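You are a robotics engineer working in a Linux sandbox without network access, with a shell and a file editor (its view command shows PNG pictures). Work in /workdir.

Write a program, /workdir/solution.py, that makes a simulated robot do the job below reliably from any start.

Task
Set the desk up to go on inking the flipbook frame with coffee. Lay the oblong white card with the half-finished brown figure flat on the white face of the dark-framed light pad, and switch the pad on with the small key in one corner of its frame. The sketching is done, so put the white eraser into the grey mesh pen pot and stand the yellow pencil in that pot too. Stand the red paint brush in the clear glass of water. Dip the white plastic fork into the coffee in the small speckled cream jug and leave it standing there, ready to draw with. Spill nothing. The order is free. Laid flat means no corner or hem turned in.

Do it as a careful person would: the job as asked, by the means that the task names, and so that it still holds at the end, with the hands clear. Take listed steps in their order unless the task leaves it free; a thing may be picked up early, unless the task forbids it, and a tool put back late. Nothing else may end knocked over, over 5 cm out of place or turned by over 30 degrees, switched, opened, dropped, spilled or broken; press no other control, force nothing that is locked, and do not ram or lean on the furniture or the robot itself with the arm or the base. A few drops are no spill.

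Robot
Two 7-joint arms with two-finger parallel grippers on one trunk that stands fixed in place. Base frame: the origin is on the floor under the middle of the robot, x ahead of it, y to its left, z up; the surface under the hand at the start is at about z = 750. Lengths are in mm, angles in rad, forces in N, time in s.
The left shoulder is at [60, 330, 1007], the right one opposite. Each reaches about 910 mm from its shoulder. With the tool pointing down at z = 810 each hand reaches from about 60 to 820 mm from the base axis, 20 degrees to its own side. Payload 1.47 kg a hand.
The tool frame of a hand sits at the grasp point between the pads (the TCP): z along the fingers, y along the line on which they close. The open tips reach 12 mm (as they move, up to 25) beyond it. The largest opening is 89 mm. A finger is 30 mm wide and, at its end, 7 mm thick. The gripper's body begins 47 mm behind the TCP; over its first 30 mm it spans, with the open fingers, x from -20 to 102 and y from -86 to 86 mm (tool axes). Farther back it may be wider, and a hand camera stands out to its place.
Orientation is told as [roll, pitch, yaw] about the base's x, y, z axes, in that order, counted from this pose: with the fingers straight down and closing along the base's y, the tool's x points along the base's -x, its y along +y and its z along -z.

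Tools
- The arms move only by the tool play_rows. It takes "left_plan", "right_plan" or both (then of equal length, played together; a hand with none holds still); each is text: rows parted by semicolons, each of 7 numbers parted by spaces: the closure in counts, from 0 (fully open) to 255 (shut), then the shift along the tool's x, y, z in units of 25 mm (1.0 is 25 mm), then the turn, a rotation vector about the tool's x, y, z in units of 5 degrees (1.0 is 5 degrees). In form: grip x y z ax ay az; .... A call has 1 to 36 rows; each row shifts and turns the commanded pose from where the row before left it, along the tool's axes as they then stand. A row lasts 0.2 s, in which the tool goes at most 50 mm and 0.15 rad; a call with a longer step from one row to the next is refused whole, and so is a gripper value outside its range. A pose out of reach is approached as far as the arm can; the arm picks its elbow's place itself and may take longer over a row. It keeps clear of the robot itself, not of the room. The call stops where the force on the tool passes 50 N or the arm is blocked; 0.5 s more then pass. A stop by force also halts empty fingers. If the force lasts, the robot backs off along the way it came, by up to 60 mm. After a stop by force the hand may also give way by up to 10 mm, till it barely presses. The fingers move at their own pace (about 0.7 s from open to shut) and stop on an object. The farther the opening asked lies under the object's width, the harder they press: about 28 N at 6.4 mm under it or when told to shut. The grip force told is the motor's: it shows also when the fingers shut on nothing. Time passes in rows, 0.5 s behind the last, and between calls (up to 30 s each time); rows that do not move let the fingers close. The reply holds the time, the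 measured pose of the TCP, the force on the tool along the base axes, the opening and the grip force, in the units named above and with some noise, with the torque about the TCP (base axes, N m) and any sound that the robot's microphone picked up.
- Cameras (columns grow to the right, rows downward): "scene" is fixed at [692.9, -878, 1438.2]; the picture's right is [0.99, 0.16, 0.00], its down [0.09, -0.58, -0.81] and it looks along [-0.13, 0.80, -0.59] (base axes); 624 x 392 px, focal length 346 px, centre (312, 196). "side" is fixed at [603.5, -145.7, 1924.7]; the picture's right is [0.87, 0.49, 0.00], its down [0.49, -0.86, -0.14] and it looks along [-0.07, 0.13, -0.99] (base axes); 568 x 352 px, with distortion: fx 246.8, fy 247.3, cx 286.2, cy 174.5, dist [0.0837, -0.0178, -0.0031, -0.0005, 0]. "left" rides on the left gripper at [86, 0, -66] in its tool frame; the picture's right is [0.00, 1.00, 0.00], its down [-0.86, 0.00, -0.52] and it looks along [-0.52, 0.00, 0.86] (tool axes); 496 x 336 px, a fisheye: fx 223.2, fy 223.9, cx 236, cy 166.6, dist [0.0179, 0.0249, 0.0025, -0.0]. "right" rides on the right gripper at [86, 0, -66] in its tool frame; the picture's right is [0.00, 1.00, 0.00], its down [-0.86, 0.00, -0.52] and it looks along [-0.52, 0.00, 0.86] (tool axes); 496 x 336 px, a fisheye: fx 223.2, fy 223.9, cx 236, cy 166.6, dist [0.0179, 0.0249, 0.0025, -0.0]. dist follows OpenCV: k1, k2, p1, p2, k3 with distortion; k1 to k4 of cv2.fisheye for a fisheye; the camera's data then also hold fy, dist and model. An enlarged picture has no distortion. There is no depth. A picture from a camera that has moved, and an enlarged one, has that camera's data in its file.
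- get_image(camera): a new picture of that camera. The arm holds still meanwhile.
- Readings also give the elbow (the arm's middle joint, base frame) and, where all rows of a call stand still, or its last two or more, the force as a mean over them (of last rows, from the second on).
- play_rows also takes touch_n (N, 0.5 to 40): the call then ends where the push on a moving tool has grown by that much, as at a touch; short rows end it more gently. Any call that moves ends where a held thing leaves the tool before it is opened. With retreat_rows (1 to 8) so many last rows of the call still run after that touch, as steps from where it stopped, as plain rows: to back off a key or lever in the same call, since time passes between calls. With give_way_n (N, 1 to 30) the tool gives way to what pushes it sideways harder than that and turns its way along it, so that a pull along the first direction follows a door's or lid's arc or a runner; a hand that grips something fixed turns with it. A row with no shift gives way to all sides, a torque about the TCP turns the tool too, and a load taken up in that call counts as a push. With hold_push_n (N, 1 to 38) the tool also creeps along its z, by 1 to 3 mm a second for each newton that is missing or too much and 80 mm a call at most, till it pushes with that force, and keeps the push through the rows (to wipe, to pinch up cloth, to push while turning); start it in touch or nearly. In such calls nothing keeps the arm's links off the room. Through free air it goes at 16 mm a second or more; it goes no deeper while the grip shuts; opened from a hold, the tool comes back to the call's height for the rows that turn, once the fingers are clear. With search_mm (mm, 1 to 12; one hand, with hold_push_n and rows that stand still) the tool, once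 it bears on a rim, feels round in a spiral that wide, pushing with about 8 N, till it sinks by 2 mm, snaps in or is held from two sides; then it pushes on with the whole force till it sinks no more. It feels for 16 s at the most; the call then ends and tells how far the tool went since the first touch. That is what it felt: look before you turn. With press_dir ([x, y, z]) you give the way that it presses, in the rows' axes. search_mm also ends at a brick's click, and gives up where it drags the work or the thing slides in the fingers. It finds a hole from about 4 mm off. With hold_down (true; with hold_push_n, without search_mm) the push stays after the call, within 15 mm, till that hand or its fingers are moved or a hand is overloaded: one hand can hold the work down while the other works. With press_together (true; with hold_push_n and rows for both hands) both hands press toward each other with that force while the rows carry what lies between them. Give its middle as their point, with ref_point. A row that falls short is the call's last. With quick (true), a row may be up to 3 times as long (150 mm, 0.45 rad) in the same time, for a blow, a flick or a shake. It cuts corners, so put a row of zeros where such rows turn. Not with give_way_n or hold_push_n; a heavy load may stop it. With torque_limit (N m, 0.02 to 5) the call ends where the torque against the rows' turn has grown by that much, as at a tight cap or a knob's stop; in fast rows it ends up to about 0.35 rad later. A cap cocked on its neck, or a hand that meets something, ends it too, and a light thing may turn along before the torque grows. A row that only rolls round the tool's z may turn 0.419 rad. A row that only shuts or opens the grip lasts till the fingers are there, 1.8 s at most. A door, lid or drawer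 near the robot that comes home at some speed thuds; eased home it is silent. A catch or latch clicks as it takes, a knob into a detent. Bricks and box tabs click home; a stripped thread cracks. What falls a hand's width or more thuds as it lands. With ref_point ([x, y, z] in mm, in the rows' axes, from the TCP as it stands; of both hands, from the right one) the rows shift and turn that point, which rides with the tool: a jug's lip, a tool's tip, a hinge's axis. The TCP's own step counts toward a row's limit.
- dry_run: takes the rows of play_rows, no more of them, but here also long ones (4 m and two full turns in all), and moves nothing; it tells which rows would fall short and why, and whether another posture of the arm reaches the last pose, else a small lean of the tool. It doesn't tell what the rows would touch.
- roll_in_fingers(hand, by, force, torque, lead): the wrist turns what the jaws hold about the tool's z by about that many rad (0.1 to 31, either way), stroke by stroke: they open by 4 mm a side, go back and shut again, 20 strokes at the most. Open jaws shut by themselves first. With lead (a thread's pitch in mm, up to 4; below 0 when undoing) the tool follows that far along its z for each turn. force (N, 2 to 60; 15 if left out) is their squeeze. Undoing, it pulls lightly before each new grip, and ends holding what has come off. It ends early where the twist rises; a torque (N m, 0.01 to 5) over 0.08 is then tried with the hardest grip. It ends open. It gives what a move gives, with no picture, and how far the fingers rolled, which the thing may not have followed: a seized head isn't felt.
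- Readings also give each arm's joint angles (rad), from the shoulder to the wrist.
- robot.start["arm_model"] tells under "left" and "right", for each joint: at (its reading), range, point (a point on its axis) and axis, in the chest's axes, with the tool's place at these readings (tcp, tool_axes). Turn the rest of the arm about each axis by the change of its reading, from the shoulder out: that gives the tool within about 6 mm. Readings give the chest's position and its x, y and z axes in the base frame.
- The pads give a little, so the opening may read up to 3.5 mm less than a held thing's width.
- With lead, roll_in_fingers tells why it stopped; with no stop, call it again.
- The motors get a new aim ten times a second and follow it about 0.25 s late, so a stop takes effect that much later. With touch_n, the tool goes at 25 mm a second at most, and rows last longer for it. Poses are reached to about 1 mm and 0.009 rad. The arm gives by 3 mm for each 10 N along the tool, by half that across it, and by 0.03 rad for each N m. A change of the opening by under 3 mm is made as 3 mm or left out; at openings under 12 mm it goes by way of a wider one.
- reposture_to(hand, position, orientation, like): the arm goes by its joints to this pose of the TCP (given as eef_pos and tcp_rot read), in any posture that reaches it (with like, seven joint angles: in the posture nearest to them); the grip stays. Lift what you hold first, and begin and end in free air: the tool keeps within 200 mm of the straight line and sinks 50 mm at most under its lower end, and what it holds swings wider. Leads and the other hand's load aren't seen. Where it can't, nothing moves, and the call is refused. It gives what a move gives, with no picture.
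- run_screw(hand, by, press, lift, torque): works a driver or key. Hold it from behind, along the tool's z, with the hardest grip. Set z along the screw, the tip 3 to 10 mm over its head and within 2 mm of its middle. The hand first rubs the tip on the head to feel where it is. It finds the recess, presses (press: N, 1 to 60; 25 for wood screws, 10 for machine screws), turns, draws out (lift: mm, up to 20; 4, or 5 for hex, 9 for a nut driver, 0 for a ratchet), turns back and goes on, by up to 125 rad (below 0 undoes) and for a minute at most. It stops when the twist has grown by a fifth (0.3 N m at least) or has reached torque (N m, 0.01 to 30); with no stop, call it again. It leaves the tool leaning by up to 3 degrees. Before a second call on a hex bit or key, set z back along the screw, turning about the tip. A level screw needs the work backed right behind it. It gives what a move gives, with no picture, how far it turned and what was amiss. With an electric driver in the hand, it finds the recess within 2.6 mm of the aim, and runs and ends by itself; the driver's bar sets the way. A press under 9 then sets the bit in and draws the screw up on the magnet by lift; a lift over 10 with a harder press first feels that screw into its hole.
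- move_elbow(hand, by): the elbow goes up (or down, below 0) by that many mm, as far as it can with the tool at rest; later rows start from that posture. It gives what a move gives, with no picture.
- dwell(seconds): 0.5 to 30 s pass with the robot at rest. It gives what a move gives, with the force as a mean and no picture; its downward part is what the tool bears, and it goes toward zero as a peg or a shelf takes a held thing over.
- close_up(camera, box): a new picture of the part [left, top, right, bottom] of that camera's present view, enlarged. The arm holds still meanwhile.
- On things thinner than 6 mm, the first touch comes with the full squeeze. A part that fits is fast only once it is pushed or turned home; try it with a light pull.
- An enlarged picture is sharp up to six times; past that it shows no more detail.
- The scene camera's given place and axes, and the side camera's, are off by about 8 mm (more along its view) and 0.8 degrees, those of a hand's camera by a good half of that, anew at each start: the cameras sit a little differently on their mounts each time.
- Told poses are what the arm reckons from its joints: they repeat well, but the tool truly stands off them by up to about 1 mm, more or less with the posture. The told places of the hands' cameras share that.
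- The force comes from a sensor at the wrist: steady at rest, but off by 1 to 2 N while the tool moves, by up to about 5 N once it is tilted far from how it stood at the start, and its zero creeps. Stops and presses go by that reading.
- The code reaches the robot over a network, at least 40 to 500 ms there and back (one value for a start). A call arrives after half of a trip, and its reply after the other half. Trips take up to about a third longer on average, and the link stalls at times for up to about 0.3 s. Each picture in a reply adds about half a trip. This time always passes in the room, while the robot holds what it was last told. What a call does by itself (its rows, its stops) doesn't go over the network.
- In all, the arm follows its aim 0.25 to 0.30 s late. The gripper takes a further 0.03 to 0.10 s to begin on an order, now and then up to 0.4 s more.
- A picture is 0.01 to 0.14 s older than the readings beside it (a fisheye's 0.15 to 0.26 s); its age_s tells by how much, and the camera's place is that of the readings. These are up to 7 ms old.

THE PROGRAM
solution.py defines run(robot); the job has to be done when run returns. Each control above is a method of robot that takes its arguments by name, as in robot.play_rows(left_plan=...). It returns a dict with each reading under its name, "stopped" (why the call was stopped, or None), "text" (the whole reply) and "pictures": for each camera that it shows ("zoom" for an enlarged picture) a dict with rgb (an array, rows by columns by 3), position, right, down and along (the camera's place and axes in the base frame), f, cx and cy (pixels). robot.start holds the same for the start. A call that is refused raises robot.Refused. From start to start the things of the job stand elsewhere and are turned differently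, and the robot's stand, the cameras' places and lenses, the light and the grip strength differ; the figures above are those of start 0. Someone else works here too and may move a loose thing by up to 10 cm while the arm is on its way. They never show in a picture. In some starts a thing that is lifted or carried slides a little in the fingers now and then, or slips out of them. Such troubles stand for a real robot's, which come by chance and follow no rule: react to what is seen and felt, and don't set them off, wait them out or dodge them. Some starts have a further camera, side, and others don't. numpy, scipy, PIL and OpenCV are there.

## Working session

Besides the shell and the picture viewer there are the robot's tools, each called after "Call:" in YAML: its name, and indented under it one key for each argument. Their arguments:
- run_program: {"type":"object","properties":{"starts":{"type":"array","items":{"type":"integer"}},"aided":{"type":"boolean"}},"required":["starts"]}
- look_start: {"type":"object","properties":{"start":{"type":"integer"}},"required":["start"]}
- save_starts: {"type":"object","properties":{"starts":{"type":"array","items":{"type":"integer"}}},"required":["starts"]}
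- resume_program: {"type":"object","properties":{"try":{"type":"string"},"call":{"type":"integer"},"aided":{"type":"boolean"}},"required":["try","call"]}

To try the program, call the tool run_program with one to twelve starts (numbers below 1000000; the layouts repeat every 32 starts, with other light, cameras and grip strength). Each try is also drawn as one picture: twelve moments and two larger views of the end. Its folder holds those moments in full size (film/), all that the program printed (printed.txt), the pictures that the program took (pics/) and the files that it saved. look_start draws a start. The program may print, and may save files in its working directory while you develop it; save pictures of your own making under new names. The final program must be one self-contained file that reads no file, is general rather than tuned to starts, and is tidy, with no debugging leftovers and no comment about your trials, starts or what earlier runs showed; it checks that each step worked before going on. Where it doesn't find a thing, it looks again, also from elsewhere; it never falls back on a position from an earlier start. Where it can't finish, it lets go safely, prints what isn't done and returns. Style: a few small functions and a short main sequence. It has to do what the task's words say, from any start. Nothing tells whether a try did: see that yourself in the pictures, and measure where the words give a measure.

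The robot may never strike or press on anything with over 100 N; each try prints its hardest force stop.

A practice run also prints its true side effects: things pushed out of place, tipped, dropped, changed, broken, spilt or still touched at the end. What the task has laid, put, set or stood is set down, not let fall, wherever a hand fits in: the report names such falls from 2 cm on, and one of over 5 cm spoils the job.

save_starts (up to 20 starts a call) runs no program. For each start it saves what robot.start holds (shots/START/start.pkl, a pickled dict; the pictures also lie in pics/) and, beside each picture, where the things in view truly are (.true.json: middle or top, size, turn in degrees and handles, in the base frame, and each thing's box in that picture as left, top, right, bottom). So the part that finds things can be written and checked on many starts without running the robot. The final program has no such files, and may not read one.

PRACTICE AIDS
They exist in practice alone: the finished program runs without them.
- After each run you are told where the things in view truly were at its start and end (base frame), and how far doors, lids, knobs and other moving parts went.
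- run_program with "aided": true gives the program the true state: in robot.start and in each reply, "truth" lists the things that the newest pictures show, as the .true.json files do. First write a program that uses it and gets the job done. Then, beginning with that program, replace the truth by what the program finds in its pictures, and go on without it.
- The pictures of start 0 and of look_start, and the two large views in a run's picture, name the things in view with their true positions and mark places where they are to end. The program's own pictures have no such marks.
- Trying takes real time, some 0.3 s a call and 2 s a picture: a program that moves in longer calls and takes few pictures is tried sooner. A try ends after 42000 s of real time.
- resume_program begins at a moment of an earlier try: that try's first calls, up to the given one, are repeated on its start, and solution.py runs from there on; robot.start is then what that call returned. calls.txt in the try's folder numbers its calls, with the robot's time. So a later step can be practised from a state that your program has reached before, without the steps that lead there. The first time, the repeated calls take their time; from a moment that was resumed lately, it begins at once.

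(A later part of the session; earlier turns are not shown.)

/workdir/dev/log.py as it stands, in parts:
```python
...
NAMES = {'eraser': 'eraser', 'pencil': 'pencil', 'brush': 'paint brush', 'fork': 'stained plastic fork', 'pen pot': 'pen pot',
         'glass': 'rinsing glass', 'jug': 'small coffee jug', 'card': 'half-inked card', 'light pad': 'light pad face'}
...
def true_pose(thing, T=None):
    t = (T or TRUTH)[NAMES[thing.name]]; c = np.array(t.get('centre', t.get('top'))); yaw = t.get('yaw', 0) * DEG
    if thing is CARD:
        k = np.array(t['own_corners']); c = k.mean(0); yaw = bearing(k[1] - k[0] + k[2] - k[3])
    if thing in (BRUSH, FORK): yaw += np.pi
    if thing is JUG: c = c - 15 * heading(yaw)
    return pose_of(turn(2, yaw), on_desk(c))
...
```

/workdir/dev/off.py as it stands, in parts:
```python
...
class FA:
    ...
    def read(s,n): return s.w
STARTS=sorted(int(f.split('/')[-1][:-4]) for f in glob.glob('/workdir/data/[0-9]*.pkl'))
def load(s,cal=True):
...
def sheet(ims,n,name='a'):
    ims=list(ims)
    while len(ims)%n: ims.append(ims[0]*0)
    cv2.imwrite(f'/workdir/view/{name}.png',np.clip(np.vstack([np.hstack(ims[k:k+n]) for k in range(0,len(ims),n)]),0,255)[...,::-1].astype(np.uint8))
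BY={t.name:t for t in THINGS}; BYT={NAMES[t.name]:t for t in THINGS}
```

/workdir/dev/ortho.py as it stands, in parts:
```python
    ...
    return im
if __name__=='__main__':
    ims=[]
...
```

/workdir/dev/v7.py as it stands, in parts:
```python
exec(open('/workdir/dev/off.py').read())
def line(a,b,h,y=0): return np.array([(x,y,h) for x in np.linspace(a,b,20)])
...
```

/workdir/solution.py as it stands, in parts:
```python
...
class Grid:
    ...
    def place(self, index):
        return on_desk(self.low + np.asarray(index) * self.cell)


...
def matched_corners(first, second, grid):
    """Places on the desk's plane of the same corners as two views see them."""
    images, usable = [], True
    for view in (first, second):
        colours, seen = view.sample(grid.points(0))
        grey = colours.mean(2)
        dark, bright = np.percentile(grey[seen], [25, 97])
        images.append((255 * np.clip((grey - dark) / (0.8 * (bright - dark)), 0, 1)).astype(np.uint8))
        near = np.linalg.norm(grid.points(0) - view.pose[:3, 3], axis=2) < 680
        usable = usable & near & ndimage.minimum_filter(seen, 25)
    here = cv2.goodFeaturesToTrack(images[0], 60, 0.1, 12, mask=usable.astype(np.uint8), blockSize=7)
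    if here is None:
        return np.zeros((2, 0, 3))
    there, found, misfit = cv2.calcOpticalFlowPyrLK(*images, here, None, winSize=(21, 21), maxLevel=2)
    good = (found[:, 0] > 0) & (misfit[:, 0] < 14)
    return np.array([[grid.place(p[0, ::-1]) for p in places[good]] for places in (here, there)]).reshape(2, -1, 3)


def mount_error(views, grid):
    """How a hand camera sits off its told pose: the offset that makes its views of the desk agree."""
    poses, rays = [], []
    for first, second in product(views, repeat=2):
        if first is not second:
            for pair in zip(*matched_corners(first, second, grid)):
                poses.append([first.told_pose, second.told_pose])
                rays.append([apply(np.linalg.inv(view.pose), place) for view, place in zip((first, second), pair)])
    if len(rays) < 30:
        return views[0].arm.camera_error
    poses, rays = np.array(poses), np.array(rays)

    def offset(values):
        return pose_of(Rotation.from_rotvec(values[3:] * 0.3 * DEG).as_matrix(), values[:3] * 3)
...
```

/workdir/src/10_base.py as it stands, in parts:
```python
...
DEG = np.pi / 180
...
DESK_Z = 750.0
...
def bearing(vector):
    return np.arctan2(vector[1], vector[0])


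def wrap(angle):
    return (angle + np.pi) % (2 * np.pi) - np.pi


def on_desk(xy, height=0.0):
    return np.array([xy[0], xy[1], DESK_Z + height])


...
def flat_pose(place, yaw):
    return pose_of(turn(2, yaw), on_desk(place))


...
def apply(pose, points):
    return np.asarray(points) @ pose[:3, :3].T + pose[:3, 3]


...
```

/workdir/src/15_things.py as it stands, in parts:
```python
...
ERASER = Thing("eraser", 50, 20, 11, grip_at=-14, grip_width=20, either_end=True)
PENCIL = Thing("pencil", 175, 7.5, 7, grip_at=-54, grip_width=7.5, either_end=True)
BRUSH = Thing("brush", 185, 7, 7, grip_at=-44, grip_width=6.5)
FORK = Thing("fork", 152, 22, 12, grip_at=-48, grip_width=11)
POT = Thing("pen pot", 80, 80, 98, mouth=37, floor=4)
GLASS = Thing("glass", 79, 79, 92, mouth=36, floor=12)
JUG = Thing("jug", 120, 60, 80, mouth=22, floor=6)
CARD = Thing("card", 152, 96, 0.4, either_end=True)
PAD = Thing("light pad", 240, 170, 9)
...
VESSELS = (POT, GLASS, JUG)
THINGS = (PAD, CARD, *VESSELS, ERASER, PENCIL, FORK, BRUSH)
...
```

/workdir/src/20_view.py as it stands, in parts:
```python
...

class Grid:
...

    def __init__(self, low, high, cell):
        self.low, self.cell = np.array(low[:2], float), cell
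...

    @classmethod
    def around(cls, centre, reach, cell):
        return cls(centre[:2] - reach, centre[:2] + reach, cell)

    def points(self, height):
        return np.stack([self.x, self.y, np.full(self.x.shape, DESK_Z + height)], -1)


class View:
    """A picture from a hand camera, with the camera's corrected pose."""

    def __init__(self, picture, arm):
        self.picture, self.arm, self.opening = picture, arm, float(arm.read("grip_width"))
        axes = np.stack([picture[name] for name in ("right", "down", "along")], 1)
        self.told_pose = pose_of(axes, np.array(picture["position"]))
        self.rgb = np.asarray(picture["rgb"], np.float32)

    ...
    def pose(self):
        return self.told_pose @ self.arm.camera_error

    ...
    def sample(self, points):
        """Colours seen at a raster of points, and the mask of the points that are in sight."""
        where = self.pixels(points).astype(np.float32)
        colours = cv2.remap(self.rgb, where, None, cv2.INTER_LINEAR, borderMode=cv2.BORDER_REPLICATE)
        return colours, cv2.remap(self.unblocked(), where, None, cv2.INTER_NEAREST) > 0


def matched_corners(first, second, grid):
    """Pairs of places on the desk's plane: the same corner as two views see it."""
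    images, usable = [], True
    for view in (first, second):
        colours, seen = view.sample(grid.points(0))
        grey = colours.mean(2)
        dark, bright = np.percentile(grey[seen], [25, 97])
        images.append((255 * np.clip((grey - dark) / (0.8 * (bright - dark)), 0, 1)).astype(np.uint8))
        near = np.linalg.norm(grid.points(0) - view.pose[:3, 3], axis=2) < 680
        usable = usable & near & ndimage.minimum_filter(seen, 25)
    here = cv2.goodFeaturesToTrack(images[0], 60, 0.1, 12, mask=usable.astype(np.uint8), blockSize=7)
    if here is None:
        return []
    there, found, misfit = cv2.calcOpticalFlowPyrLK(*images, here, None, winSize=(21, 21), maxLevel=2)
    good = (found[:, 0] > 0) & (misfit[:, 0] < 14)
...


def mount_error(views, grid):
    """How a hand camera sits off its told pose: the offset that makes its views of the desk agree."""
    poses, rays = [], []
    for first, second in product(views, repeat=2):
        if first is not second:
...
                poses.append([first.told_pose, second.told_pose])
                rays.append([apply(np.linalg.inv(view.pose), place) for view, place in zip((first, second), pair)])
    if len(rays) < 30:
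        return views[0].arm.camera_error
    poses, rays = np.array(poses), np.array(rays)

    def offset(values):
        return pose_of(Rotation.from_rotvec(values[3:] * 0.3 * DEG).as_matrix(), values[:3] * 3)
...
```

View /workdir/view/a.png

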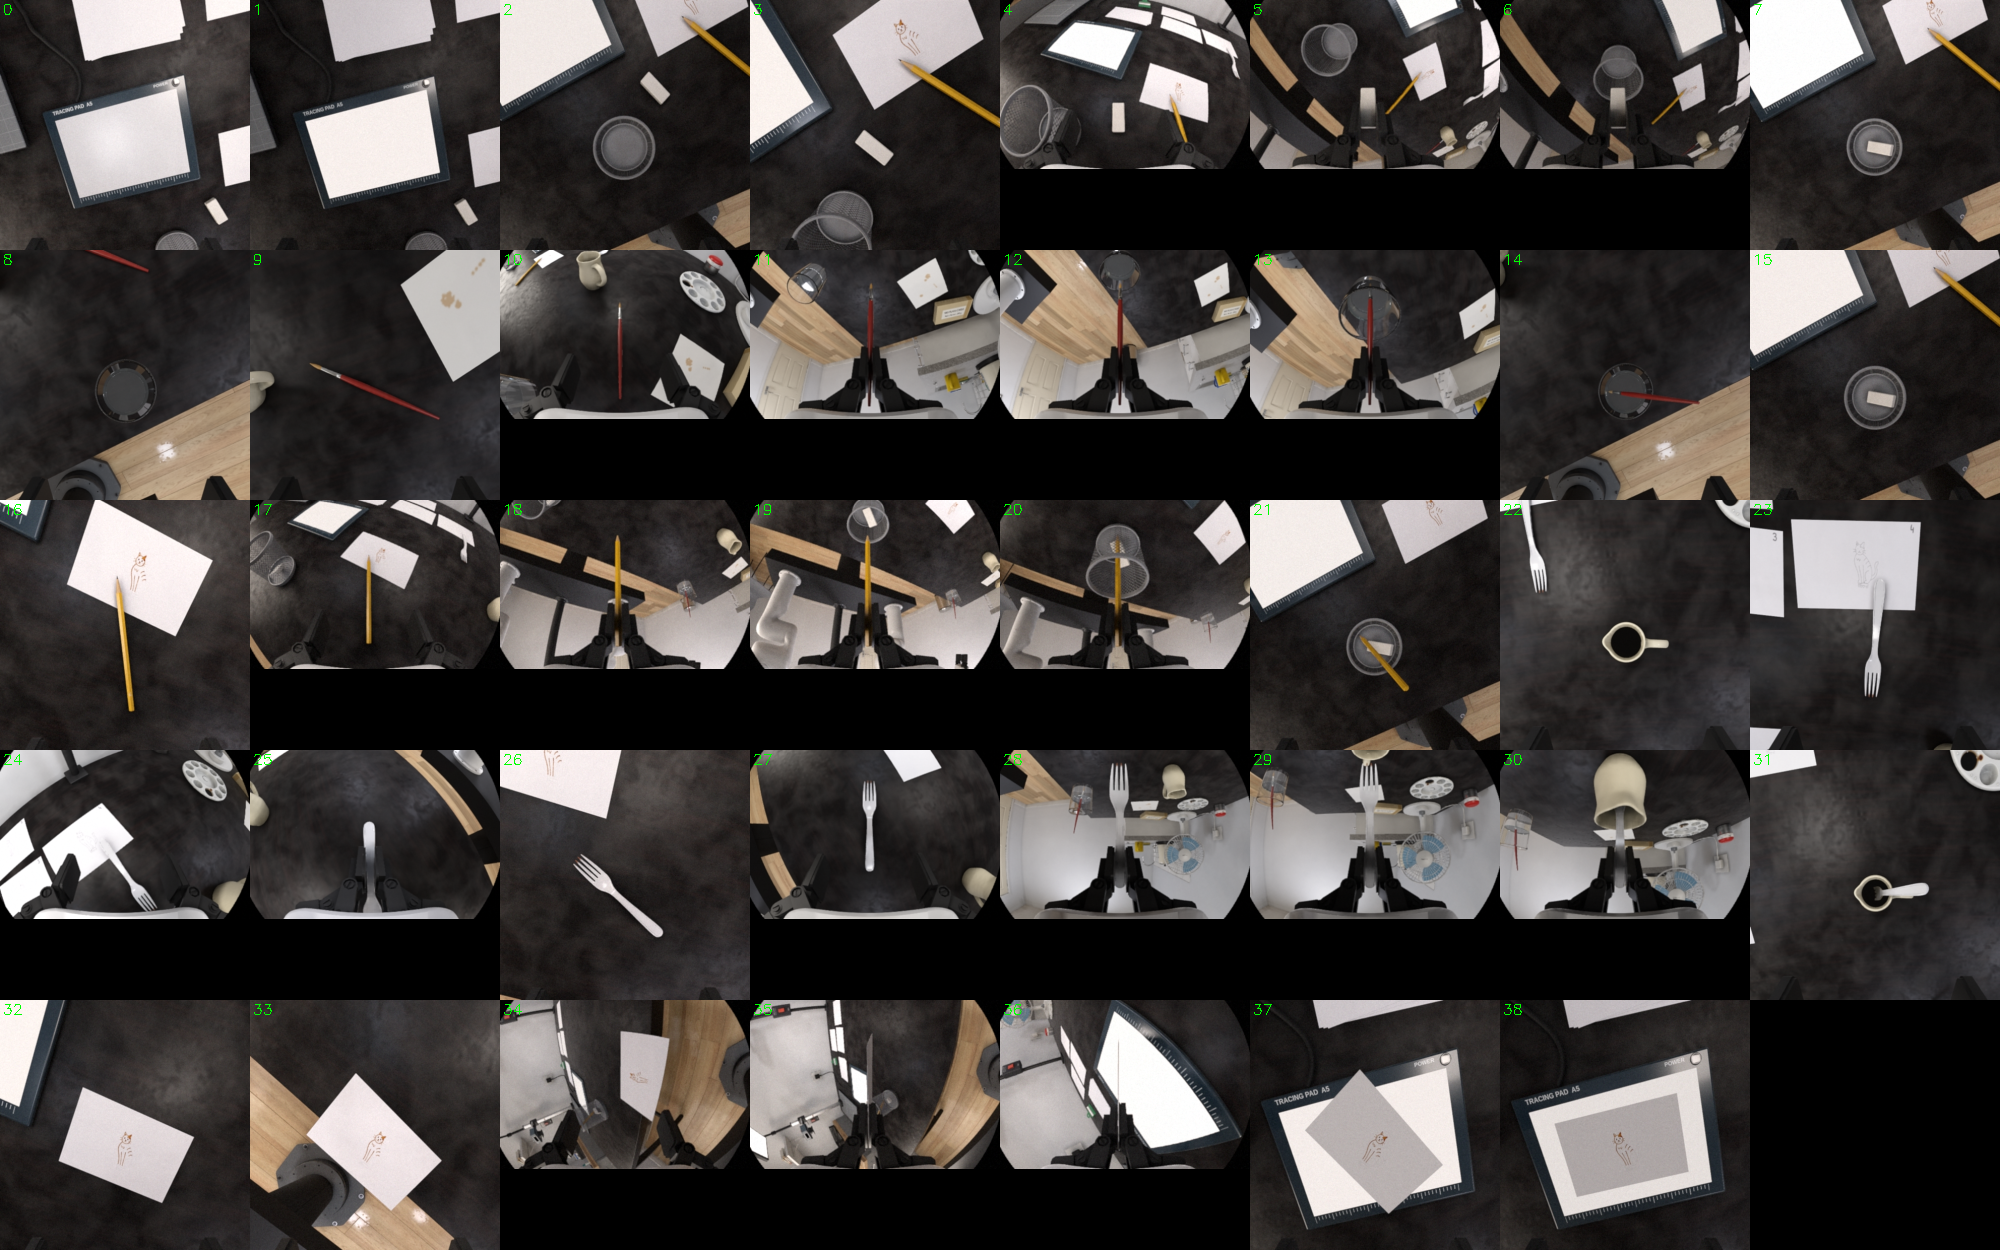

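```bash
cd /workdir; python - <<'E'
import re
p='src/20_view.py'; s=open(p).read()
old=s[s.index('class Grid:'):s.index('class View:')]
new='''class Grid:
    """A raster over the desk: x grows along each row, y from row to row."""

    def __init__(self, low, high, cell):
        self.low, self.cell = np.array(low[:2], float), cell
        self.x, self.y = np.meshgrid(np.arange(low[0], high[0], cell), np.arange(low[1], high[1], cell))

    @classmethod
    def around(cls, centre, reach, cell):
        return cls(centre[:2] - reach, centre[:2] + reach, cell)

    def points(self, height):
        return np.stack([self.x, self.y, np.full(self.x.shape, DESK_Z + height)], -1)


'''
s=s.replace(old,new)
s=s.replace("""    return np.array([[grid.place(p[0, ::-1]) for p in places[good]] for places in (here, there)]).reshape(2, -1, 3)""",
"""    return [[on_desk(grid.low + grid.cell * cell) for cell in pair] for pair in np.hstack([here, there])[good]]""")
s=s.replace("        return np.zeros((2, 0, 3))\n","        return []\n").replace("for pair in zip(*matched_corners(first, second, grid)):","for pair in matched_corners(first, second, grid):")
s=s.replace('"""Places on the desk\'s plane of the same corners as two views see them."""','"""Pairs of places on the desk\'s plane: the same corner as two views see it."""')
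open(p,'w').write(s)
E
cat > src/30_find.py <<'E'
# ---------------------------------------------------------------- finding things
# In this part a place on the desk is a complex number, x + iy.

def path(*corners, count=48):
    """Evenly spaced points along straight lines through the corners."""
    run = np.concatenate([[0], np.cumsum(np.abs(np.diff(corners)))])
    return np.interp(np.linspace(0, run[-1], count + 1), run, np.array(corners, complex))


def mirrored(*corners):
    return path(*corners, *np.conj(corners[::-1]), corners[0], count=72)


def oblong(length, width):
    return mirrored(complex(-length, width) / 2, complex(length, width) / 2)


def circle(radius, count=40):
    return radius * np.exp(2j * np.pi * np.arange(count + 1) / count)


COLOURS = {  # ranges of brightness, of red over green and of green over blue (in per cent)
    "white": [(115, 256), (-12, 10), (-12, 7)],
    "grey": [(62, 190), (-14, 9), (-14, 6)],
    "dark": [(0, 90), (-40, 25), (-40, 25)],
    "cream": [(60, 256), (-3, 12), (5, 22)],
    "yellow": [(35, 256), (8, 35), (30, 100)],
    "red": [(15, 256), (22, 100), (-12, 14)],
    "wood": [(60, 256), (9, 30), (9, 34)],
}
APPEARANCE = {  # for each way to lie: what shows, at which height, along which line of the thing's own frame
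    PAD: [[("white", 9, oblong(190, 126)), ("edge", 9, oblong(202, 136)), ("dark", 9, oblong(216, 160))]],
    CARD: [[("white", 0, oblong(135, 80)), ("edge", 0, oblong(151, 95)), ("ink", 0, path(-15j, 15j))]],
    POT: [[("grey", 4, circle(28)), ("grey", 98, circle(38.5)), ("edge", 98, circle(40)), ("edge", 4, circle(40))]],
    GLASS: [[("dark", 92, circle(38)), ("edge", 92, circle(38.5)), ("edge", 55, circle(32))]],
    JUG: [[("cream", 80, circle(23.5)), ("edge", 80, mirrored(-32 + 2j, -18 + 19j, *circle(25.5)[13:1:-1])),
           ("cream", 70, path(30, 54))]],
    ERASER: [[("plain", 11, oblong(38, 8)), ("edge", 11, oblong(50, 20))],
             [("plain", 20, oblong(38, 1)), ("edge", 20, oblong(50, 11))]],
    PENCIL: [[("yellow", 4, path(-87, 70)), ("edge", 4, mirrored(-87 + 4j, 69 + 4j, 84 + 1j))]],
    BRUSH: [[("red", 4, path(-93, 50)), ("edge", 4, mirrored(-93 + 2j, 10 + 4j, 49 + 3j, 88 + 2j))]],
    FORK: [[("white", 5, path(-75, 40)),
            ("edge", 5, mirrored(-76 + 3j, -68 + 7.5j, 14 + 4.5j, 32 + 11j, 60 + 10.5j, 75 + 9j))]],
}


def layers_of(colours, cell):
    """Maps that tell where each colour shows. Edges are complex: their strength, with twice their direction."""
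    soft = cv2.GaussianBlur(colours, None, 0.8 / cell)
    red, green, blue = cv2.split(soft)
    scale = 100 / (cv2.max(cv2.max(red, green), blue) + 10)
    shades = cv2.merge([(red + green + blue) / 3, (red - green) * scale, (green - blue) * scale])
    layers = {name: cv2.inRange(shades, *np.array(ranges, float).T.copy()) / np.float32(255)
              for name, ranges in COLOURS.items()}
    slopes = [cv2.Sobel(channel, -1, 0, 1) - 1j * cv2.Sobel(channel, -1, 1, 0) for channel in cv2.split(np.sqrt(soft))]
    layers["edge"] = sum(slope ** 2 for slope in slopes) / (sum(np.abs(slope) ** 2 for slope in slopes) + 5)
    layers["plain"] = layers["white"] * (1 - np.abs(layers["edge"]))
    warmth, patch = shades[..., 1] + shades[..., 2], (round(15 / cell),) * 2
    on_paper = cv2.blur(layers["white"], patch) > 0.6
    ink = np.clip((warmth - cv2.blur(warmth, patch) - 2) / 4, 0.25, 1) * on_paper
    layers["ink"] = cv2.dilate(ink, np.ones(patch))
    return layers


class Sight:
    """What some views show of a part of the desk, as plans at any height."""

    def __init__(self, views, grid):
        self.views, self.grid, self.plans = views, grid, {}

    def plan(self, height):
        """The views' layers, blended so that near cameras count most."""
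        if height not in self.plans:
            points, sums, total = self.grid.points(height), {}, 1e-9
            for view in self.views:
                colours, seen = view.sample(points)
                weight = (seen * (400 / np.linalg.norm(points - view.pose[:3, 3], axis=2)) ** 8).astype(np.float32)
                total = total + weight
                for name, layer in layers_of(colours, self.grid.cell).items():
                    sums[name] = sums.get(name, 0) + weight * layer
            self.plans[height] = {name: layer / total for name, layer in {**sums, "hidden": 1e-9}.items()}
        return self.plans[height]

    def values(self, name, height, places):
        layer = self.plan(height)[name]
        cells = ((places - complex(*self.grid.low)) / self.grid.cell).astype(np.complex64)[..., None].view(np.float32)
        found = cv2.remap(layer[..., None].view(np.float32), cells, None, cv2.INTER_LINEAR)
        return found.view(layer.dtype).reshape(places.shape)

    def likeness(self, cues, spots, yaw):
        """From 0 to 1: how well the cues fit at each of some spots. A hidden point counts half."""
        score = 1
        for name, height, line in cues:
            line = (line * np.exp(1j * yaw)).astype(np.complex64)
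            places, way = spots.astype(np.complex64)[:, None] + (line[1:] + line[:-1]) / 2, np.diff(line)
            values = self.values(name, height, places)
            fit = (values * way.conj() / way).real if name == "edge" else values
            score = score * np.maximum((fit + self.values("hidden", height, places) / 2).mean(1), 0)
        return score

    def best_fit(self, cues, spots, yaws):
        """(likeness, spot, yaw) of the best among all the spots and yaws."""
        parts = np.array_split(spots, len(spots) // 5000 + 1)
        scores = np.array([np.concatenate([self.likeness(cues, part, yaw) for part in parts]) for yaw in yaws])
        yaw, spot = np.unravel_index(scores.argmax(), scores.shape)
        return scores.max(), spots[spot], yaws[yaw]

    def find(self, thing, region, base=0.0):
        """(likeness, pose) where a thing fits best with its middle in a region of the grid, lying `base` high."""
        best, stride = (0.0, None), round(3.5 / self.grid.cell)
        places, region = (self.grid.x + 1j * self.grid.y)[::stride, ::stride], region[::stride, ::stride]
        steps = np.arange(-3, 4)
        for cues in APPEARANCE[thing]:
            cues = [(name, height + base, line) for name, height, line in cues]
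            tinted = cv2.dilate(self.plan(cues[0][1])[cues[0][0]], None)[::stride, ::stride] > 0.25
            spots = places[region & (tinted | (thing in VESSELS))]
            if not len(spots):
                continue
            yaw_step = 2 * np.pi if thing in (POT, GLASS) else 0.3 if thing is JUG else 9 / thing.length
            score, spot, yaw = self.best_fit(cues, spots, np.arange(0, 2 * np.pi, yaw_step))
            for size in (2.0, 1.0, 0.4):
                nearby = spot + size * np.add.outer(steps, 1j * steps).ravel()
                yaws = yaw + np.add.outer([0, np.pi], steps * size / thing.length).ravel()
                score, spot, yaw = self.best_fit(cues, nearby, yaws)
            if score > best[0]:
                best = score, flat_pose((spot.real, spot.imag), yaw)
        return best


E
cat > dev/t_find.py <<'E'
exec(open('/workdir/dev/off.py').read())
def err(th,p,T):
    if p is None: return 'none'
    t=true_pose(th,T); d=apply(np.linalg.inv(t),p[:3,3])[:2]; a=wrap(bearing(p[:,0])-bearing(t[:,0]))
    if th.either_end or th is PAD: a=wrap(2*a)/2
    if th in (POT,GLASS): a=0
    return f'{d[0]:.0f},{d[1]:.0f},{a/DEG:.0f}'+(' !!' if np.hypot(*d)>7 or abs(a)>(.5 if th is JUG else .12) else '')
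if __name__=='__main__':
  mode=sys.argv[1]; things=[BY[n] for n in sys.argv[2].split(',')] if len(sys.argv)>2 and sys.argv[2] else THINGS
  print([t.name for t in things])
  for s in [int(a) if a.isdigit() else a for a in sys.argv[3:]] or STARTS:
    D,A=load(s);o=[];t0=time.time()
    S=[d for d in D if d['tag']=='survey' or 'survey' in [t[0] for t in d['tag']]][:8]
    T=D[-1]['truth']
    G=Grid((120,-900),(1120,620),2.0); sight=Sight([d['view'] for d in S],G); edge=true_pose(PAD,T)[0,3]-395
    for th in things:
        c=true_pose(th,T)[:,3]
        if mode=='close':
            G=Grid.around(c,250,1.0); sight=Sight([d['view'] for d in D if d['tag']==NAMES[th.name]],G)
        r=np.hypot(G.x-c[0],G.y-c[1]); reg=(G.x>edge)&(G.x<edge+720)&((r<130)|(mode!='close'))
        sc,p=sight.find(th,reg); s2,p2=sight.find(th,reg&(r>max(45,th.length*.55)))
        o.append(f'{sc:.2f}/{s2:.2f} {err(th,p,T)}')
    print(s,' | '.join(o),round(time.time()-t0),flush=True)
E
python dev/t_find.py survey > /tmp/a.txt 2>&1 & python dev/t_find.py close > /tmp/b.txt 2>&1; wait; cat /tmp/a.txt /tmp/b.txt
```

```text
['light pad', 'card', 'pen pot', 'glass', 'jug', 'eraser', 'pencil', 'fork', 'brush']
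2 0.51/0.33 -1,0,1 | 0.46/0.24 0,3,-0 | 0.51/0.09 -1,1,0 | 0.29/0.14 -0,2,0 | 0.80/0.29 0,2,-1 | 0.64/0.43 2,-1,0 | 0.75/0.00 2,1,-1 | 0.66/0.47 -3,2,1 | 0.90/0.05 1,-1,-1 52
3 0.57/0.34 0,1,1 | 0.50/0.24 -0,3,0 | 0.56/0.09 -1,0,0 | 0.16/0.16 368,-580,0 !! | 0.81/0.28 -1,-3,3 | 0.72/0.41 1,2,-0 | 0.93/0.00 1,1,1 | 0.91/0.49 -1,1,-0 | 0.87/0.00 0,-1,-0 53
4 0.64/0.24 0,-3,1 | 0.59/0.26 1,1,0 | 0.47/0.10 0,0,0 | 0.27/0.27 -537,-858,0 !! | 0.73/0.28 -1,1,3 | 0.62/0.40 0,-1,0 | 0.78/0.00 1,2,-1 | 0.81/0.46 -0,-1,-1 | 0.85/0.01 0,-0,-0 43
5 0.71/0.35 1,-1,0 | 0.60/0.25 -2,0,-0 | 0.49/0.09 -0,-0,0 | 0.17/0.17 323,394,0 !! | 0.60/0.30 -0,-1,5 | 0.79/0.43 1,-0,-0 | 0.88/0.00 2,-0,0 | 0.91/0.48 -1,-0,0 | 0.89/0.00 -2,2,0 51
6 0.55/0.33 0,-1,0 | 0.53/0.25 -1,3,0 | 0.48/0.07 0,-1,0 | 0.25/0.14 0,-1,0 | 0.77/0.28 1,-2,0 | 0.63/0.41 2,1,1 | 0.82/0.00 0,1,-0 | 0.86/0.47 0,-0,2 | 0.89/0.03 1,-1,-0 51
7 0.61/0.25 -1,1,0 | 0.60/0.26 -1,2,0 | 0.49/0.10 -0,-0,0 | 0.23/0.14 1,2,0 | 0.61/0.28 -0,-1,3 | 0.62/0.44 3,-1,1 | 0.85/0.02 -1,3,0 | 0.91/0.51 2,0,1 | 0.87/0.02 7,-1,-0 !! 48
8 0.74/0.29 -1,1,0 | 0.58/0.26 0,1,0 | 0.54/0.09 1,1,0 | 0.30/0.30 -729,718,0 !! | 0.66/0.39 -1,-1,-2 | 0.78/0.47 -1,1,1 | 0.87/0.04 1,0,0 | 0.68/0.47 2,-0,0 | 0.89/0.02 1,-1,1 43
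9 0.46/0.29 -2,1,0 | 0.49/0.25 0,4,-0 | 0.42/0.11 3,-1,0 | 0.23/0.21 2,0,0 | 0.69/0.27 2,1,-3 | 0.59/0.45 2,0,0 | 0.84/0.01 1,2,1 | 0.76/0.48 2,-1,1 | 0.81/0.06 -0,0,-0 46
11 0.65/0.31 0,-2,0 | 0.53/0.26 -0,0,-0 | 0.50/0.10 -0,0,0 | 0.18/0.13 -1,-0,0 | 0.58/0.33 2,-2,2 | 0.72/0.45 -1,0,0 | 0.79/0.01 1,-0,-0 | 0.93/0.47 -0,0,-0 | 0.91/0.07 1,1,-1 45
12 0.60/0.33 1,1,0 | 0.59/0.28 1,1,-0 | 0.53/0.07 -0,-1,0 | 0.21/0.13 -0,3,0 | 0.79/0.23 -2,1,2 | 0.76/0.42 0,-1,0 | 0.83/0.01 3,-1,-0 | 0.92/0.47 -0,-0,1 | 0.88/0.03 2,-1,-0 44
13 0.59/0.33 -1,1,0 | 0.51/0.26 -2,2,-1 | 0.54/0.09 -1,-1,0 | 0.14/0.14 -749,-440,0 !! | 0.75/0.30 1,1,-2 | 0.80/0.44 -1,1,0 | 0.96/0.00 3,0,1 | 0.89/0.47 -2,0,0 | 0.92/0.00 1,1,0 44
14 0.62/0.32 1,0,1 | 0.57/0.27 0,1,-0 | 0.58/0.04 -1,-2,0 | 0.23/0.23 3,814,0 !! | 0.69/0.31 -1,-1,1 | 0.80/0.43 1,0,-1 | 0.88/0.01 1,-0,-0 | 0.77/0.49 -0,1,-1 | 0.87/0.03 -0,1,-0 43
['light pad', 'card', 'pen pot', 'glass', 'jug', 'eraser', 'pencil', 'fork', 'brush']
2 0.76/0.00 -1,2,1 | 0.95/0.02 1,-2,-0 | 0.84/0.00 0,-3,0 | 0.32/0.05 0,-4,0 | 0.97/0.06 2,0,-0 | 0.92/0.47 2,2,1 | 0.93/0.00 -2,-2,0 | 0.82/0.35 2,2,-0 | 0.95/0.00 -0,-1,-0 4
3 0.72/0.00 0,0,0 | 0.67/0.03 1,-1,-0 | 0.74/0.01 -1,-1,0 | 0.32/0.05 -1,4,0 | 0.81/0.08 -3,1,5 | 0.94/0.43 0,1,0 | 0.98/0.00 3,-1,0 | 0.93/0.00 4,-0,-1 | 0.95/0.00 5,-2,-0 3
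4 0.76/0.00 -1,-2,0 | 0.92/0.02 -2,-2,0 | 0.79/0.00 -1,1,0 | 0.29/0.03 3,-2,0 | 0.87/0.08 -2,0,2 | 0.92/0.46 1,-2,0 | 0.96/0.00 3,-2,-1 | 0.91/0.00 2,-2,-1 | 0.97/0.00 -1,-1,0 3
5 0.78/0.00 2,-1,0 | 0.96/0.01 0,-1,-0 | 0.78/0.00 1,1,0 | 0.35/0.03 -2,-2,0 | 0.96/0.12 2,-2,0 | 0.93/0.45 1,-2,0 | 0.92/0.00 0,0,0 | 0.92/0.00 2,2,1 | 0.96/0.00 2,3,0 3
6 0.74/0.00 1,-1,0 | 0.93/0.02 0,-2,1 | 0.84/0.00 1,-3,0 | 0.29/0.03 -1,-2,0 | 0.89/0.07 1,-1,-1 | 0.92/0.09 -1,-1,-0 | 0.94/0.00 -2,-1,-0 | 0.88/0.42 -1,-0,1 | 0.96/0.00 -2,3,-0 3
7 0.70/0.00 0,-2,0 | 0.84/0.01 -1,-2,-0 | 0.72/0.00 -2,1,0 | 0.32/0.05 3,0,0 | 0.97/0.09 -1,2,1 | 0.94/0.46 1,1,0 | 0.95/0.00 2,-1,0 | 0.91/0.00 4,-1,0 | 0.95/0.00 3,-2,0 3
8 0.55/0.00 -2,1,0 | 0.93/0.01 2,-1,-0 | 0.67/0.00 0,0,0 | 0.35/0.03 -3,0,0 | 0.96/0.07 3,-1,-2 | 0.93/0.26 -1,1,1 | 0.91/0.00 1,1,1 | 0.78/0.42 -2,-1,2 | 0.95/0.00 3,2,1 4
9 0.78/0.00 0,3,0 | 0.99/0.01 2,0,-0 | 0.79/0.00 -0,-1,0 | 0.36/0.04 -1,-1,0 | 0.97/0.08 2,-1,-1 | 0.89/0.47 -1,-0,1 | 0.98/0.00 1,0,1 | 0.92/0.00 1,-1,-0 | 0.96/0.00 2,5,-0 3
11 0.75/0.00 1,-1,0 | 0.59/0.04 -0,-0,-0 | 0.83/0.01 -1,-1,0 | 0.36/0.04 -4,-1,0 | 0.92/0.05 1,-1,-6 | 0.94/0.47 -1,-1,0 | 0.91/0.00 0,1,-1 | 0.92/0.00 2,1,-0 | 0.96/0.00 1,0,-0 3
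12 0.74/0.00 1,0,0 | 0.99/0.04 1,-1,-0 | 0.78/0.00 -2,0,0 | 0.34/0.06 -3,2,0 | 0.96/0.10 -0,-3,-2 | 0.94/0.76 -1,1,0 | 0.96/0.00 1,-1,-0 | 0.92/0.42 1,-2,1 | 0.95/0.00 5,0,0 4
13 0.71/0.00 1,-2,0 | 0.77/0.03 -1,-0,-0 | 0.71/0.01 2,-2,0 | 0.42/0.04 -2,-1,0 | 0.96/0.12 1,1,1 | 0.94/0.47 -1,0,0 | 0.98/0.00 2,1,-0 | 0.92/0.42 3,-1,0 | 0.96/0.00 -0,-0,0 4
14 0.70/0.00 1,0,0 | 0.94/0.02 1,-1,0 | 0.71/0.00 2,-1,0 | 0.32/0.03 -2,-2,0 | 0.94/0.06 -1,-1,1 | 0.95/0.00 -1,1,-0 | 0.97/0.00 1,1,0 | 0.86/0.44 3,-2,-0 | 0.94/0.00 -3,2,0 3
```

```bash
cd /workdir; cat > dev/t_glass.py <<'E'
exec(open('/workdir/dev/off.py').read())
ims=[[],[],[],[]]
for s in STARTS:
    D,A=load(s);T=D[-1]['truth'];V=[d['view'] for d in D if d['tag']=='survey']
    G=Grid((120,-900),(1120,620),2.0); sight=Sight(V,G); edge=true_pose(PAD,T)[0,3]-395
    c=true_pose(GLASS,T)[:3,3];r=np.hypot(G.x-c[0],G.y-c[1]); reg=(G.x>edge)&(G.x<edge+720)
    s1,p1=sight.find(GLASS,r<10); s2,p2=sight.find(GLASS,reg&(r>45))
    o=[]
    for k,p in enumerate((p1,p2)):
        z=np.array([complex(*p[:2,3])]); o.append([int(100*sight.likeness([q],z,0)[0]) for q in APPEARANCE[GLASS][0]])
        v=min([v for v in V if v.sample(p[None,None,:3,3])[1].all()] or V,key=lambda v:np.linalg.norm(v.pose[:3,3]-p[:3,3]))
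        ims[k].append(2*v.sample(Grid.around(p[:,3],80,1).points(92))[0][:160,:160])
    z=np.array([complex(*c[:2])])
    print(s,c[0]-edge,c[1],o,p2[:2,3]-[edge,0],[ (h,)+max((int(100*sight.likeness([('edge',h,circle(r))],z,0)[0]),r) for r in range(26,42)) for h in (0,10,50,60)])
sheet(ims[0]+ims[1],12)
E
python dev/t_glass.py
```

```text
2 79.0 -506.0 [[96, 50, 53], [50, 50, 54]] [ 702.  -745.4] [(0, 30, 35), (10, 42, 37), (50, 58, 34), (60, 49, 31)]
3 132.0 -259.0 [[91, 41, 24], [78, 37, 49]] [293.2 408.6] [(0, 52, 36), (10, 61, 37), (50, 31, 33), (60, 39, 28)]
4 180.0 -558.0 [[99, 41, 20], [80, 68, 46]] [180.6 454. ] [(0, 50, 33), (10, 61, 35), (50, 23, 32), (60, 33, 27)]
5 212.0 -530.0 [[97, 47, 20], [50, 50, 66]] [ 720.4 -568.6] [(0, 59, 34), (10, 66, 36), (50, 31, 35), (60, 34, 29)]
6 66.0 -455.0 [[99, 46, 40], [50, 50, 54]] [ 711. -769.] [(0, 37, 38), (10, 50, 37), (50, 44, 33), (60, 41, 33)]
7 224.0 -507.0 [[99, 57, 31], [50, 50, 54]] [ 716.4 -744.6] [(0, 35, 33), (10, 44, 36), (50, 37, 35), (60, 35, 30)]
8 94.0 -617.0 [[99, 40, 22], [83, 81, 39]] [ 68.6 406. ] [(0, 43, 35), (10, 49, 37), (50, 24, 30), (60, 27, 26)]
9 218.0 -431.0 [[100, 47, 37], [64, 71, 42]] [164.2 443. ] [(0, 36, 41), (10, 39, 35), (50, 54, 33), (60, 38, 33)]
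11 346.0 -278.0 [[94, 48, 34], [50, 50, 53]] [ 678.8 -691. ] [(0, 41, 34), (10, 43, 37), (50, 46, 31), (60, 36, 27)]
12 206.0 -512.0 [[100, 50, 38], [50, 50, 49]] [  14.  -843.4] [(0, 38, 35), (10, 34, 32), (50, 36, 33), (60, 18, 36)]
13 81.0 -202.0 [[97, 52, 19], [50, 50, 54]] [ 710.  -800.6] [(0, 39, 33), (10, 55, 37), (50, 28, 31), (60, 25, 28)]
14 267.0 -454.0 [[99, 54, 35], [92, 45, 49]] [184.6 356. ] [(0, 39, 33), (10, 39, 36), (50, 43, 34), (60, 31, 32)]
```

View /workdir/view/a.png

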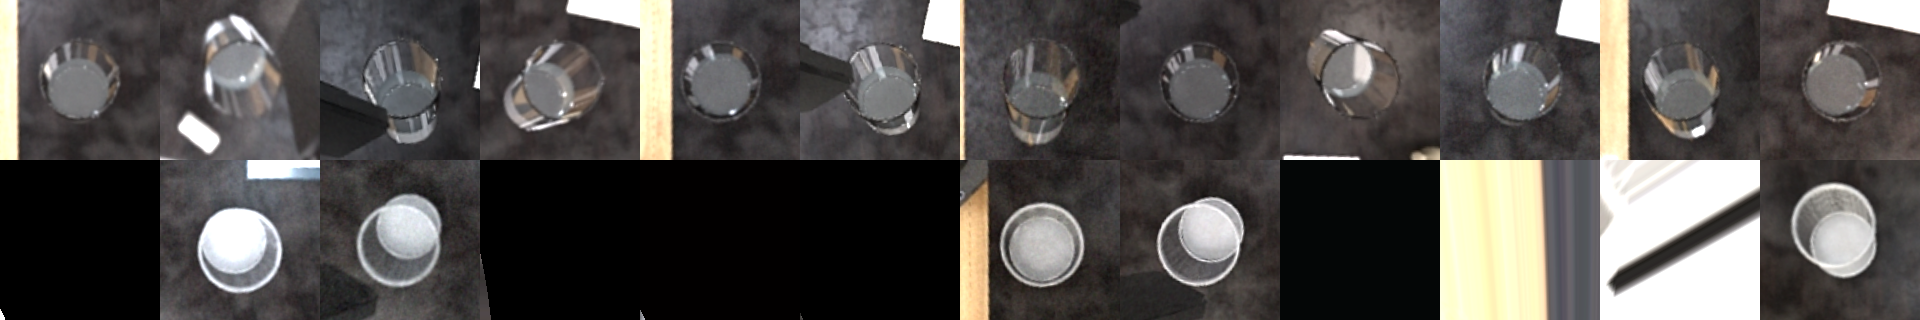

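```bash
cd /workdir; python - <<'E'
p='src/30_find.py'; s=open(p).read()
s=s.replace('''    GLASS: [[("dark", 92, circle(38)), ("edge", 92, circle(38.5)), ("edge", 55, circle(32))]],''',
'''    GLASS: [[("dark", 10, circle(30)), ("dark", 92, circle(38)), ("edge", 92, circle(38.5)), ("edge", 10, circle(37))]],''')
s=s.replace('''            score = score * np.maximum((fit + self.values("hidden", height, places) / 2).mean(1), 0)''',
'''            score = score * np.maximum(fit.mean(1), 0) / np.maximum(self.values("seen", height, places).mean(1), 0.7)''')
s=s.replace("A hidden point counts half.","A part of each may be hidden.")
s=s.replace('''{name: layer / total for name, layer in {**sums, "hidden": 1e-9}.items()}''','''{name: layer / total for name, layer in sums.items()}''')
s=s.replace('''for name, layer in layers_of(colours, self.grid.cell).items():''','''for name, layer in {**layers_of(colours, self.grid.cell), "seen": 1}.items():''')
open(p,'w').write(s)
E
python dev/t_find.py survey 'glass,pen pot,jug' > /tmp/a.txt 2>&1 & python dev/t_find.py close 'glass,pen pot' > /tmp/b.txt 2>&1; wait; paste /tmp/a.txt /tmp/b.txt
cat > dev/t_cal3.py <<'E'
exec(open('/workdir/dev/off.py').read())
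G=Grid((150,-800),(1100,620),1.5);R=[]
for s in STARTS:
    D,A=load(s,False);T=D[-1]['truth']
    for h in A:
        V=[d['view'] for d in D if d['side']==h and d['tag'] in('start','survey')]
        C=[d for d in D if d['side']==h and d['tag'] not in('start','survey')]
        def errs():
            o=[]
            for d in C:
                th=BYT[d['tag']];t=true_pose(th,T);g=Grid.around(t[:,3],th.length/2+30,1.0)
                p=Sight([d['view']],g).find(th,np.hypot(g.x-t[0,3],g.y-t[1,3])<15)[1]
                o.append(((p-t)[:3,3]@d['view'].pose[:3,:3])[:2])
            return np.array(o)
        A[h].camera_error=mount_error(V,G); e1=errs(); E1=A[h].camera_error
        A[h].camera_error=mount_error(V,G); e2=errs()
        A[h].camera_error=mount_error(V+[d['view'] for d in C],G); e3=errs(); E=A[h].camera_error
        R.append([np.sqrt((e**2).sum(1).mean()) for e in (e1,e2,e3)])
        print(s,h,*[(e.mean(0),round(np.sqrt(e.var(0).sum()),1)) for e in (e1,e2,e3)],E1[:3,3],E[:3,3],Rotation.from_matrix(E[:3,:3]).as_rotvec()/DEG*10,flush=True)
print(np.mean(R,0))
E
python dev/t_cal3.py | sed 's/array//g; s/np.float64//g'
```

```text
['glass', 'pen pot', 'jug']	['glass', 'pen pot']
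2 0.21/0.05 3,-0,0 | 0.51/0.03 -1,1,0 | 0.80/0.29 0,2,-1 8	2 0.29/0.02 0,-4,0 | 0.84/0.00 0,-3,0 0
3 0.15/0.05 1,-1,0 | 0.56/0.09 -1,0,0 | 0.81/0.28 -1,-3,3 8	3 0.32/0.04 -1,3,0 | 0.74/0.01 -1,-1,0 0
4 0.34/0.15 2,1,0 | 0.47/0.04 0,0,0 | 0.73/0.28 -1,1,3 7	4 0.28/0.02 3,-2,0 | 0.79/0.00 -1,1,0 0
5 0.31/0.06 1,-2,0 | 0.49/0.03 -0,-0,0 | 0.60/0.30 -0,-1,5 7	5 0.34/0.02 -2,-3,0 | 0.78/0.00 1,1,0 0
6 0.28/0.05 0,-2,0 | 0.48/0.05 0,-1,0 | 0.77/0.28 1,-2,0 8	6 0.27/0.02 0,-3,0 | 0.84/0.00 1,-3,0 0
7 0.29/0.07 1,2,0 | 0.49/0.04 -0,-0,0 | 0.61/0.28 -0,-1,3 8	7 0.28/0.03 2,-2,0 | 0.72/0.00 -2,1,0 0
8 0.28/0.23 -1,1,0 | 0.54/0.04 1,1,0 | 0.66/0.39 -1,-1,-2 8	8 0.28/0.02 -1,-3,0 | 0.67/0.00 0,0,0 0
9 0.32/0.07 3,0,0 | 0.42/0.04 3,-1,0 | 0.69/0.27 2,1,-3 8	9 0.32/0.02 -2,-0,0 | 0.79/0.00 -0,-1,0 0
11 0.14/0.04 0,0,0 | 0.50/0.05 -0,0,0 | 0.58/0.33 2,-2,2 9	11 0.34/0.02 -1,-3,0 | 0.83/0.01 -1,-1,0 0
12 0.23/0.04 2,-1,0 | 0.53/0.05 -0,-1,0 | 0.79/0.23 -2,1,2 9	12 0.32/0.02 -2,5,0 | 0.78/0.00 -2,0,0 0
13 0.24/0.04 0,-0,0 | 0.54/0.04 -1,-1,0 | 0.75/0.30 1,1,-2 9	13 0.36/0.01 -2,-1,0 | 0.71/0.00 2,-2,0 0
14 0.23/0.05 2,-2,0 | 0.58/0.04 -1,-2,0 | 0.69/0.31 -1,-1,1 9	14 0.32/0.01 -3,-1,0 | 0.71/0.00 2,-1,0 0
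2 left (([-1.2,  0.7]), (1.9)) (([-1.5,  0.7]), (1.6)) (([0.2, 0.5]), (2.1)) [-0.5 -3.7  2.8] [ 0.4 -3.8 -1.9] [1.4 0.3 0.9]
2 right (([1.6, 1. ]), (1.3)) (([1.6, 1.1]), (1.4)) (([1.1, 0.9]), (1.6)) [-0.6  2.9 -0. ] [-0.9  2.7 -0.2] [-0.6  0.7  3.2]
3 left (([0.4, 0.4]), (1.4)) (([ 0.4, -0.1]), (1.6)) (([0.3, 0.1]), (1.3)) [2.4 8.  4. ] [1.9 7.2 3.6] [-1.6 -0.8  0.4]
3 right (([2. , 2.9]), (1.3)) (([1.5, 2.5]), (1.4)) (([2.5, 1.9]), (1.5)) [ 3.5  2.4 -6.4] [ 4.1  0.1 -6.3] [-0.2  2.7  1.8]
4 left (([-0.3,  2. ]), (1.1)) (([-0.4,  1.1]), (1.1)) (([-0.4,  1. ]), (1.1)) [ 0.2  0.7 14.2] [-0.1 -0.6 13.7] [-0.4  7.9 -2.6]
4 right (([ 1. , -0.2]), (1.6)) (([0.4, 1.8]), (4.6)) (([0.8, 0.7]), (1.8)) [-2.7  3.8 -8.3] [-3.   3.7 -8.3] [-0.3  5.3  0.6]
5 left (([0.8, 0.5]), (0.9)) (([0.8, 0.5]), (0.9)) (([0.7, 0.4]), (0.9)) [ 1.  -0.5  0.7] [ 0.9 -0.9  0.7] [-3.8  1.2  2.9]
5 right (([1.1, 2.5]), (1.4)) (([1.2, 2.2]), (1.4)) (([1.3, 2.4]), (1.2)) [ 6.8 -0.1  6.7] [ 7.  -0.4  6.6] [-2.1  1.5  3.5]
6 left (([0.7, 1.7]), (1.1)) (([0.6, 1.6]), (1.1)) (([1.7, 0.8]), (0.5)) [1.2 0.6 4.4] [ 2.3  1.6 -0.7] [5.  2.8 5. ]
6 right (([1.7, 0.2]), (1.9)) (([1.7, 0.2]), (1.9)) (([2.1, 0.6]), (1.9)) [ 0.6 -1.9 -3.4] [ 0.5 -1.5 -3. ] [-0.8 -4.7 -3. ]
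7 left (([0.4, 1.6]), (1.2)) (([0.4, 1.4]), (1.2)) (([0.3, 1.2]), (1.2)) [0.5 1.3 4.9] [0.3 0.9 4.9] [ 2.7 -1.4 -2.5]
7 right (([ 1.1, -2.1]), (1.4)) (([ 1.6, -1.5]), (2.1)) (([ 1.3, -1.7]), (2.0)) [ 2.8 -5.7  2.6] [ 2.3 -7.2  2.1] [-1.9 -4.4 -1.1]
8 left (([ 0.1, -0.5]), (1.4)) (([ 0.3, -0.3]), (1.3)) (([ 0.3, -0.7]), (1.5)) [-1.2  2.3  3.4] [-1.7  1.9  3.6] [-2.8  1.4 -3. ]
8 right (([1. , 2.8]), (1.6)) (([1.9, 1.7]), (0.8)) (([1.2, 0.5]), (0.9)) [1.7 0.9 2.4] [ 0.6 -0.8  1.2] [-2.5  2.9  2.1]
9 left (([ 0.4, -1. ]), (1.5)) (([ 0.4, -0.8]), (1.6)) (([ 0.1, -0.7]), (1.5)) [ 0.   0.7 -2.6] [-0.4  0.9 -2.6] [-6.6  1.6 -1.1]
9 right (([1.6, 0.1]), (2.2)) (([1.7, 0.5]), (2.4)) (([1.6, 0.1]), (2.2)) [1.  1.9 0.4] [1.  1.7 0.5] [2.2 2.  5.5]
11 left (([-0.2,  0.4]), (2.0)) (([-0.2,  0.2]), (2.2)) (([-1.5, -1.8]), (6.3)) [-3.2 -1.2  0.7] [-3.  -2.3  0.2] [-0.3  9.6 -3. ]
11 right (([0.1, 0.8]), (1.1)) (([0.6, 1.6]), (2.0)) (([0.8, 0.6]), (1.6)) [1.6 2.  1.9] [1.6 1.4 1.5] [-3.9 -4.1  5.7]
12 left (([1. , 0.2]), (0.9)) (([ 1., -0.]), (0.8)) (([ 0.9, -0.9]), (0.8)) [-1.8  1.5  2.5] [-2.2 -0.   1.6] [-1.3 -2.3 -1.8]
12 right (([1.7, 2.5]), (1.8)) (([1.5, 2.1]), (1.8)) (([1.2, 2.8]), (1.2)) [ 2.8  1.5 16.9] [ 2.5  0.6 16.4] [-1.9  1.1  4.3]
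13 left (([0.6, 1.4]), (1.6)) (([0.7, 1.3]), (1.5)) (([0.5, 0.7]), (1.7)) [5.7 3.8 1.1] [5.8 3.1 0.6] [-3.1 -0.8 -0.4]
13 right (([-0.1,  0.5]), (2.0)) (([-0.1,  0.5]), (2.0)) (([0. , 0.2]), (2.0)) [ 1.4 -0.1  9. ] [ 1.1 -0.6  9. ] [3.9 5.5 1.4]
14 left (([1.1, 0.5]), (0.8)) (([1.2, 0.8]), (0.5)) (([0.7, 0.3]), (1.1)) [1.8 5.7 2.9] [1.6 5.1 2.7] [-0.7 -2.2 -2. ]
14 right (([1.5, 1.6]), (1.2)) (([1.5, 1.6]), (1.2)) (([1.2, 1.4]), (1.3)) [ 0.5  2.4 -2.2] [ 0.2  1.9 -2.5] [-3.1 -1.5  4. ]
[2.2 2.3 2.3]
```

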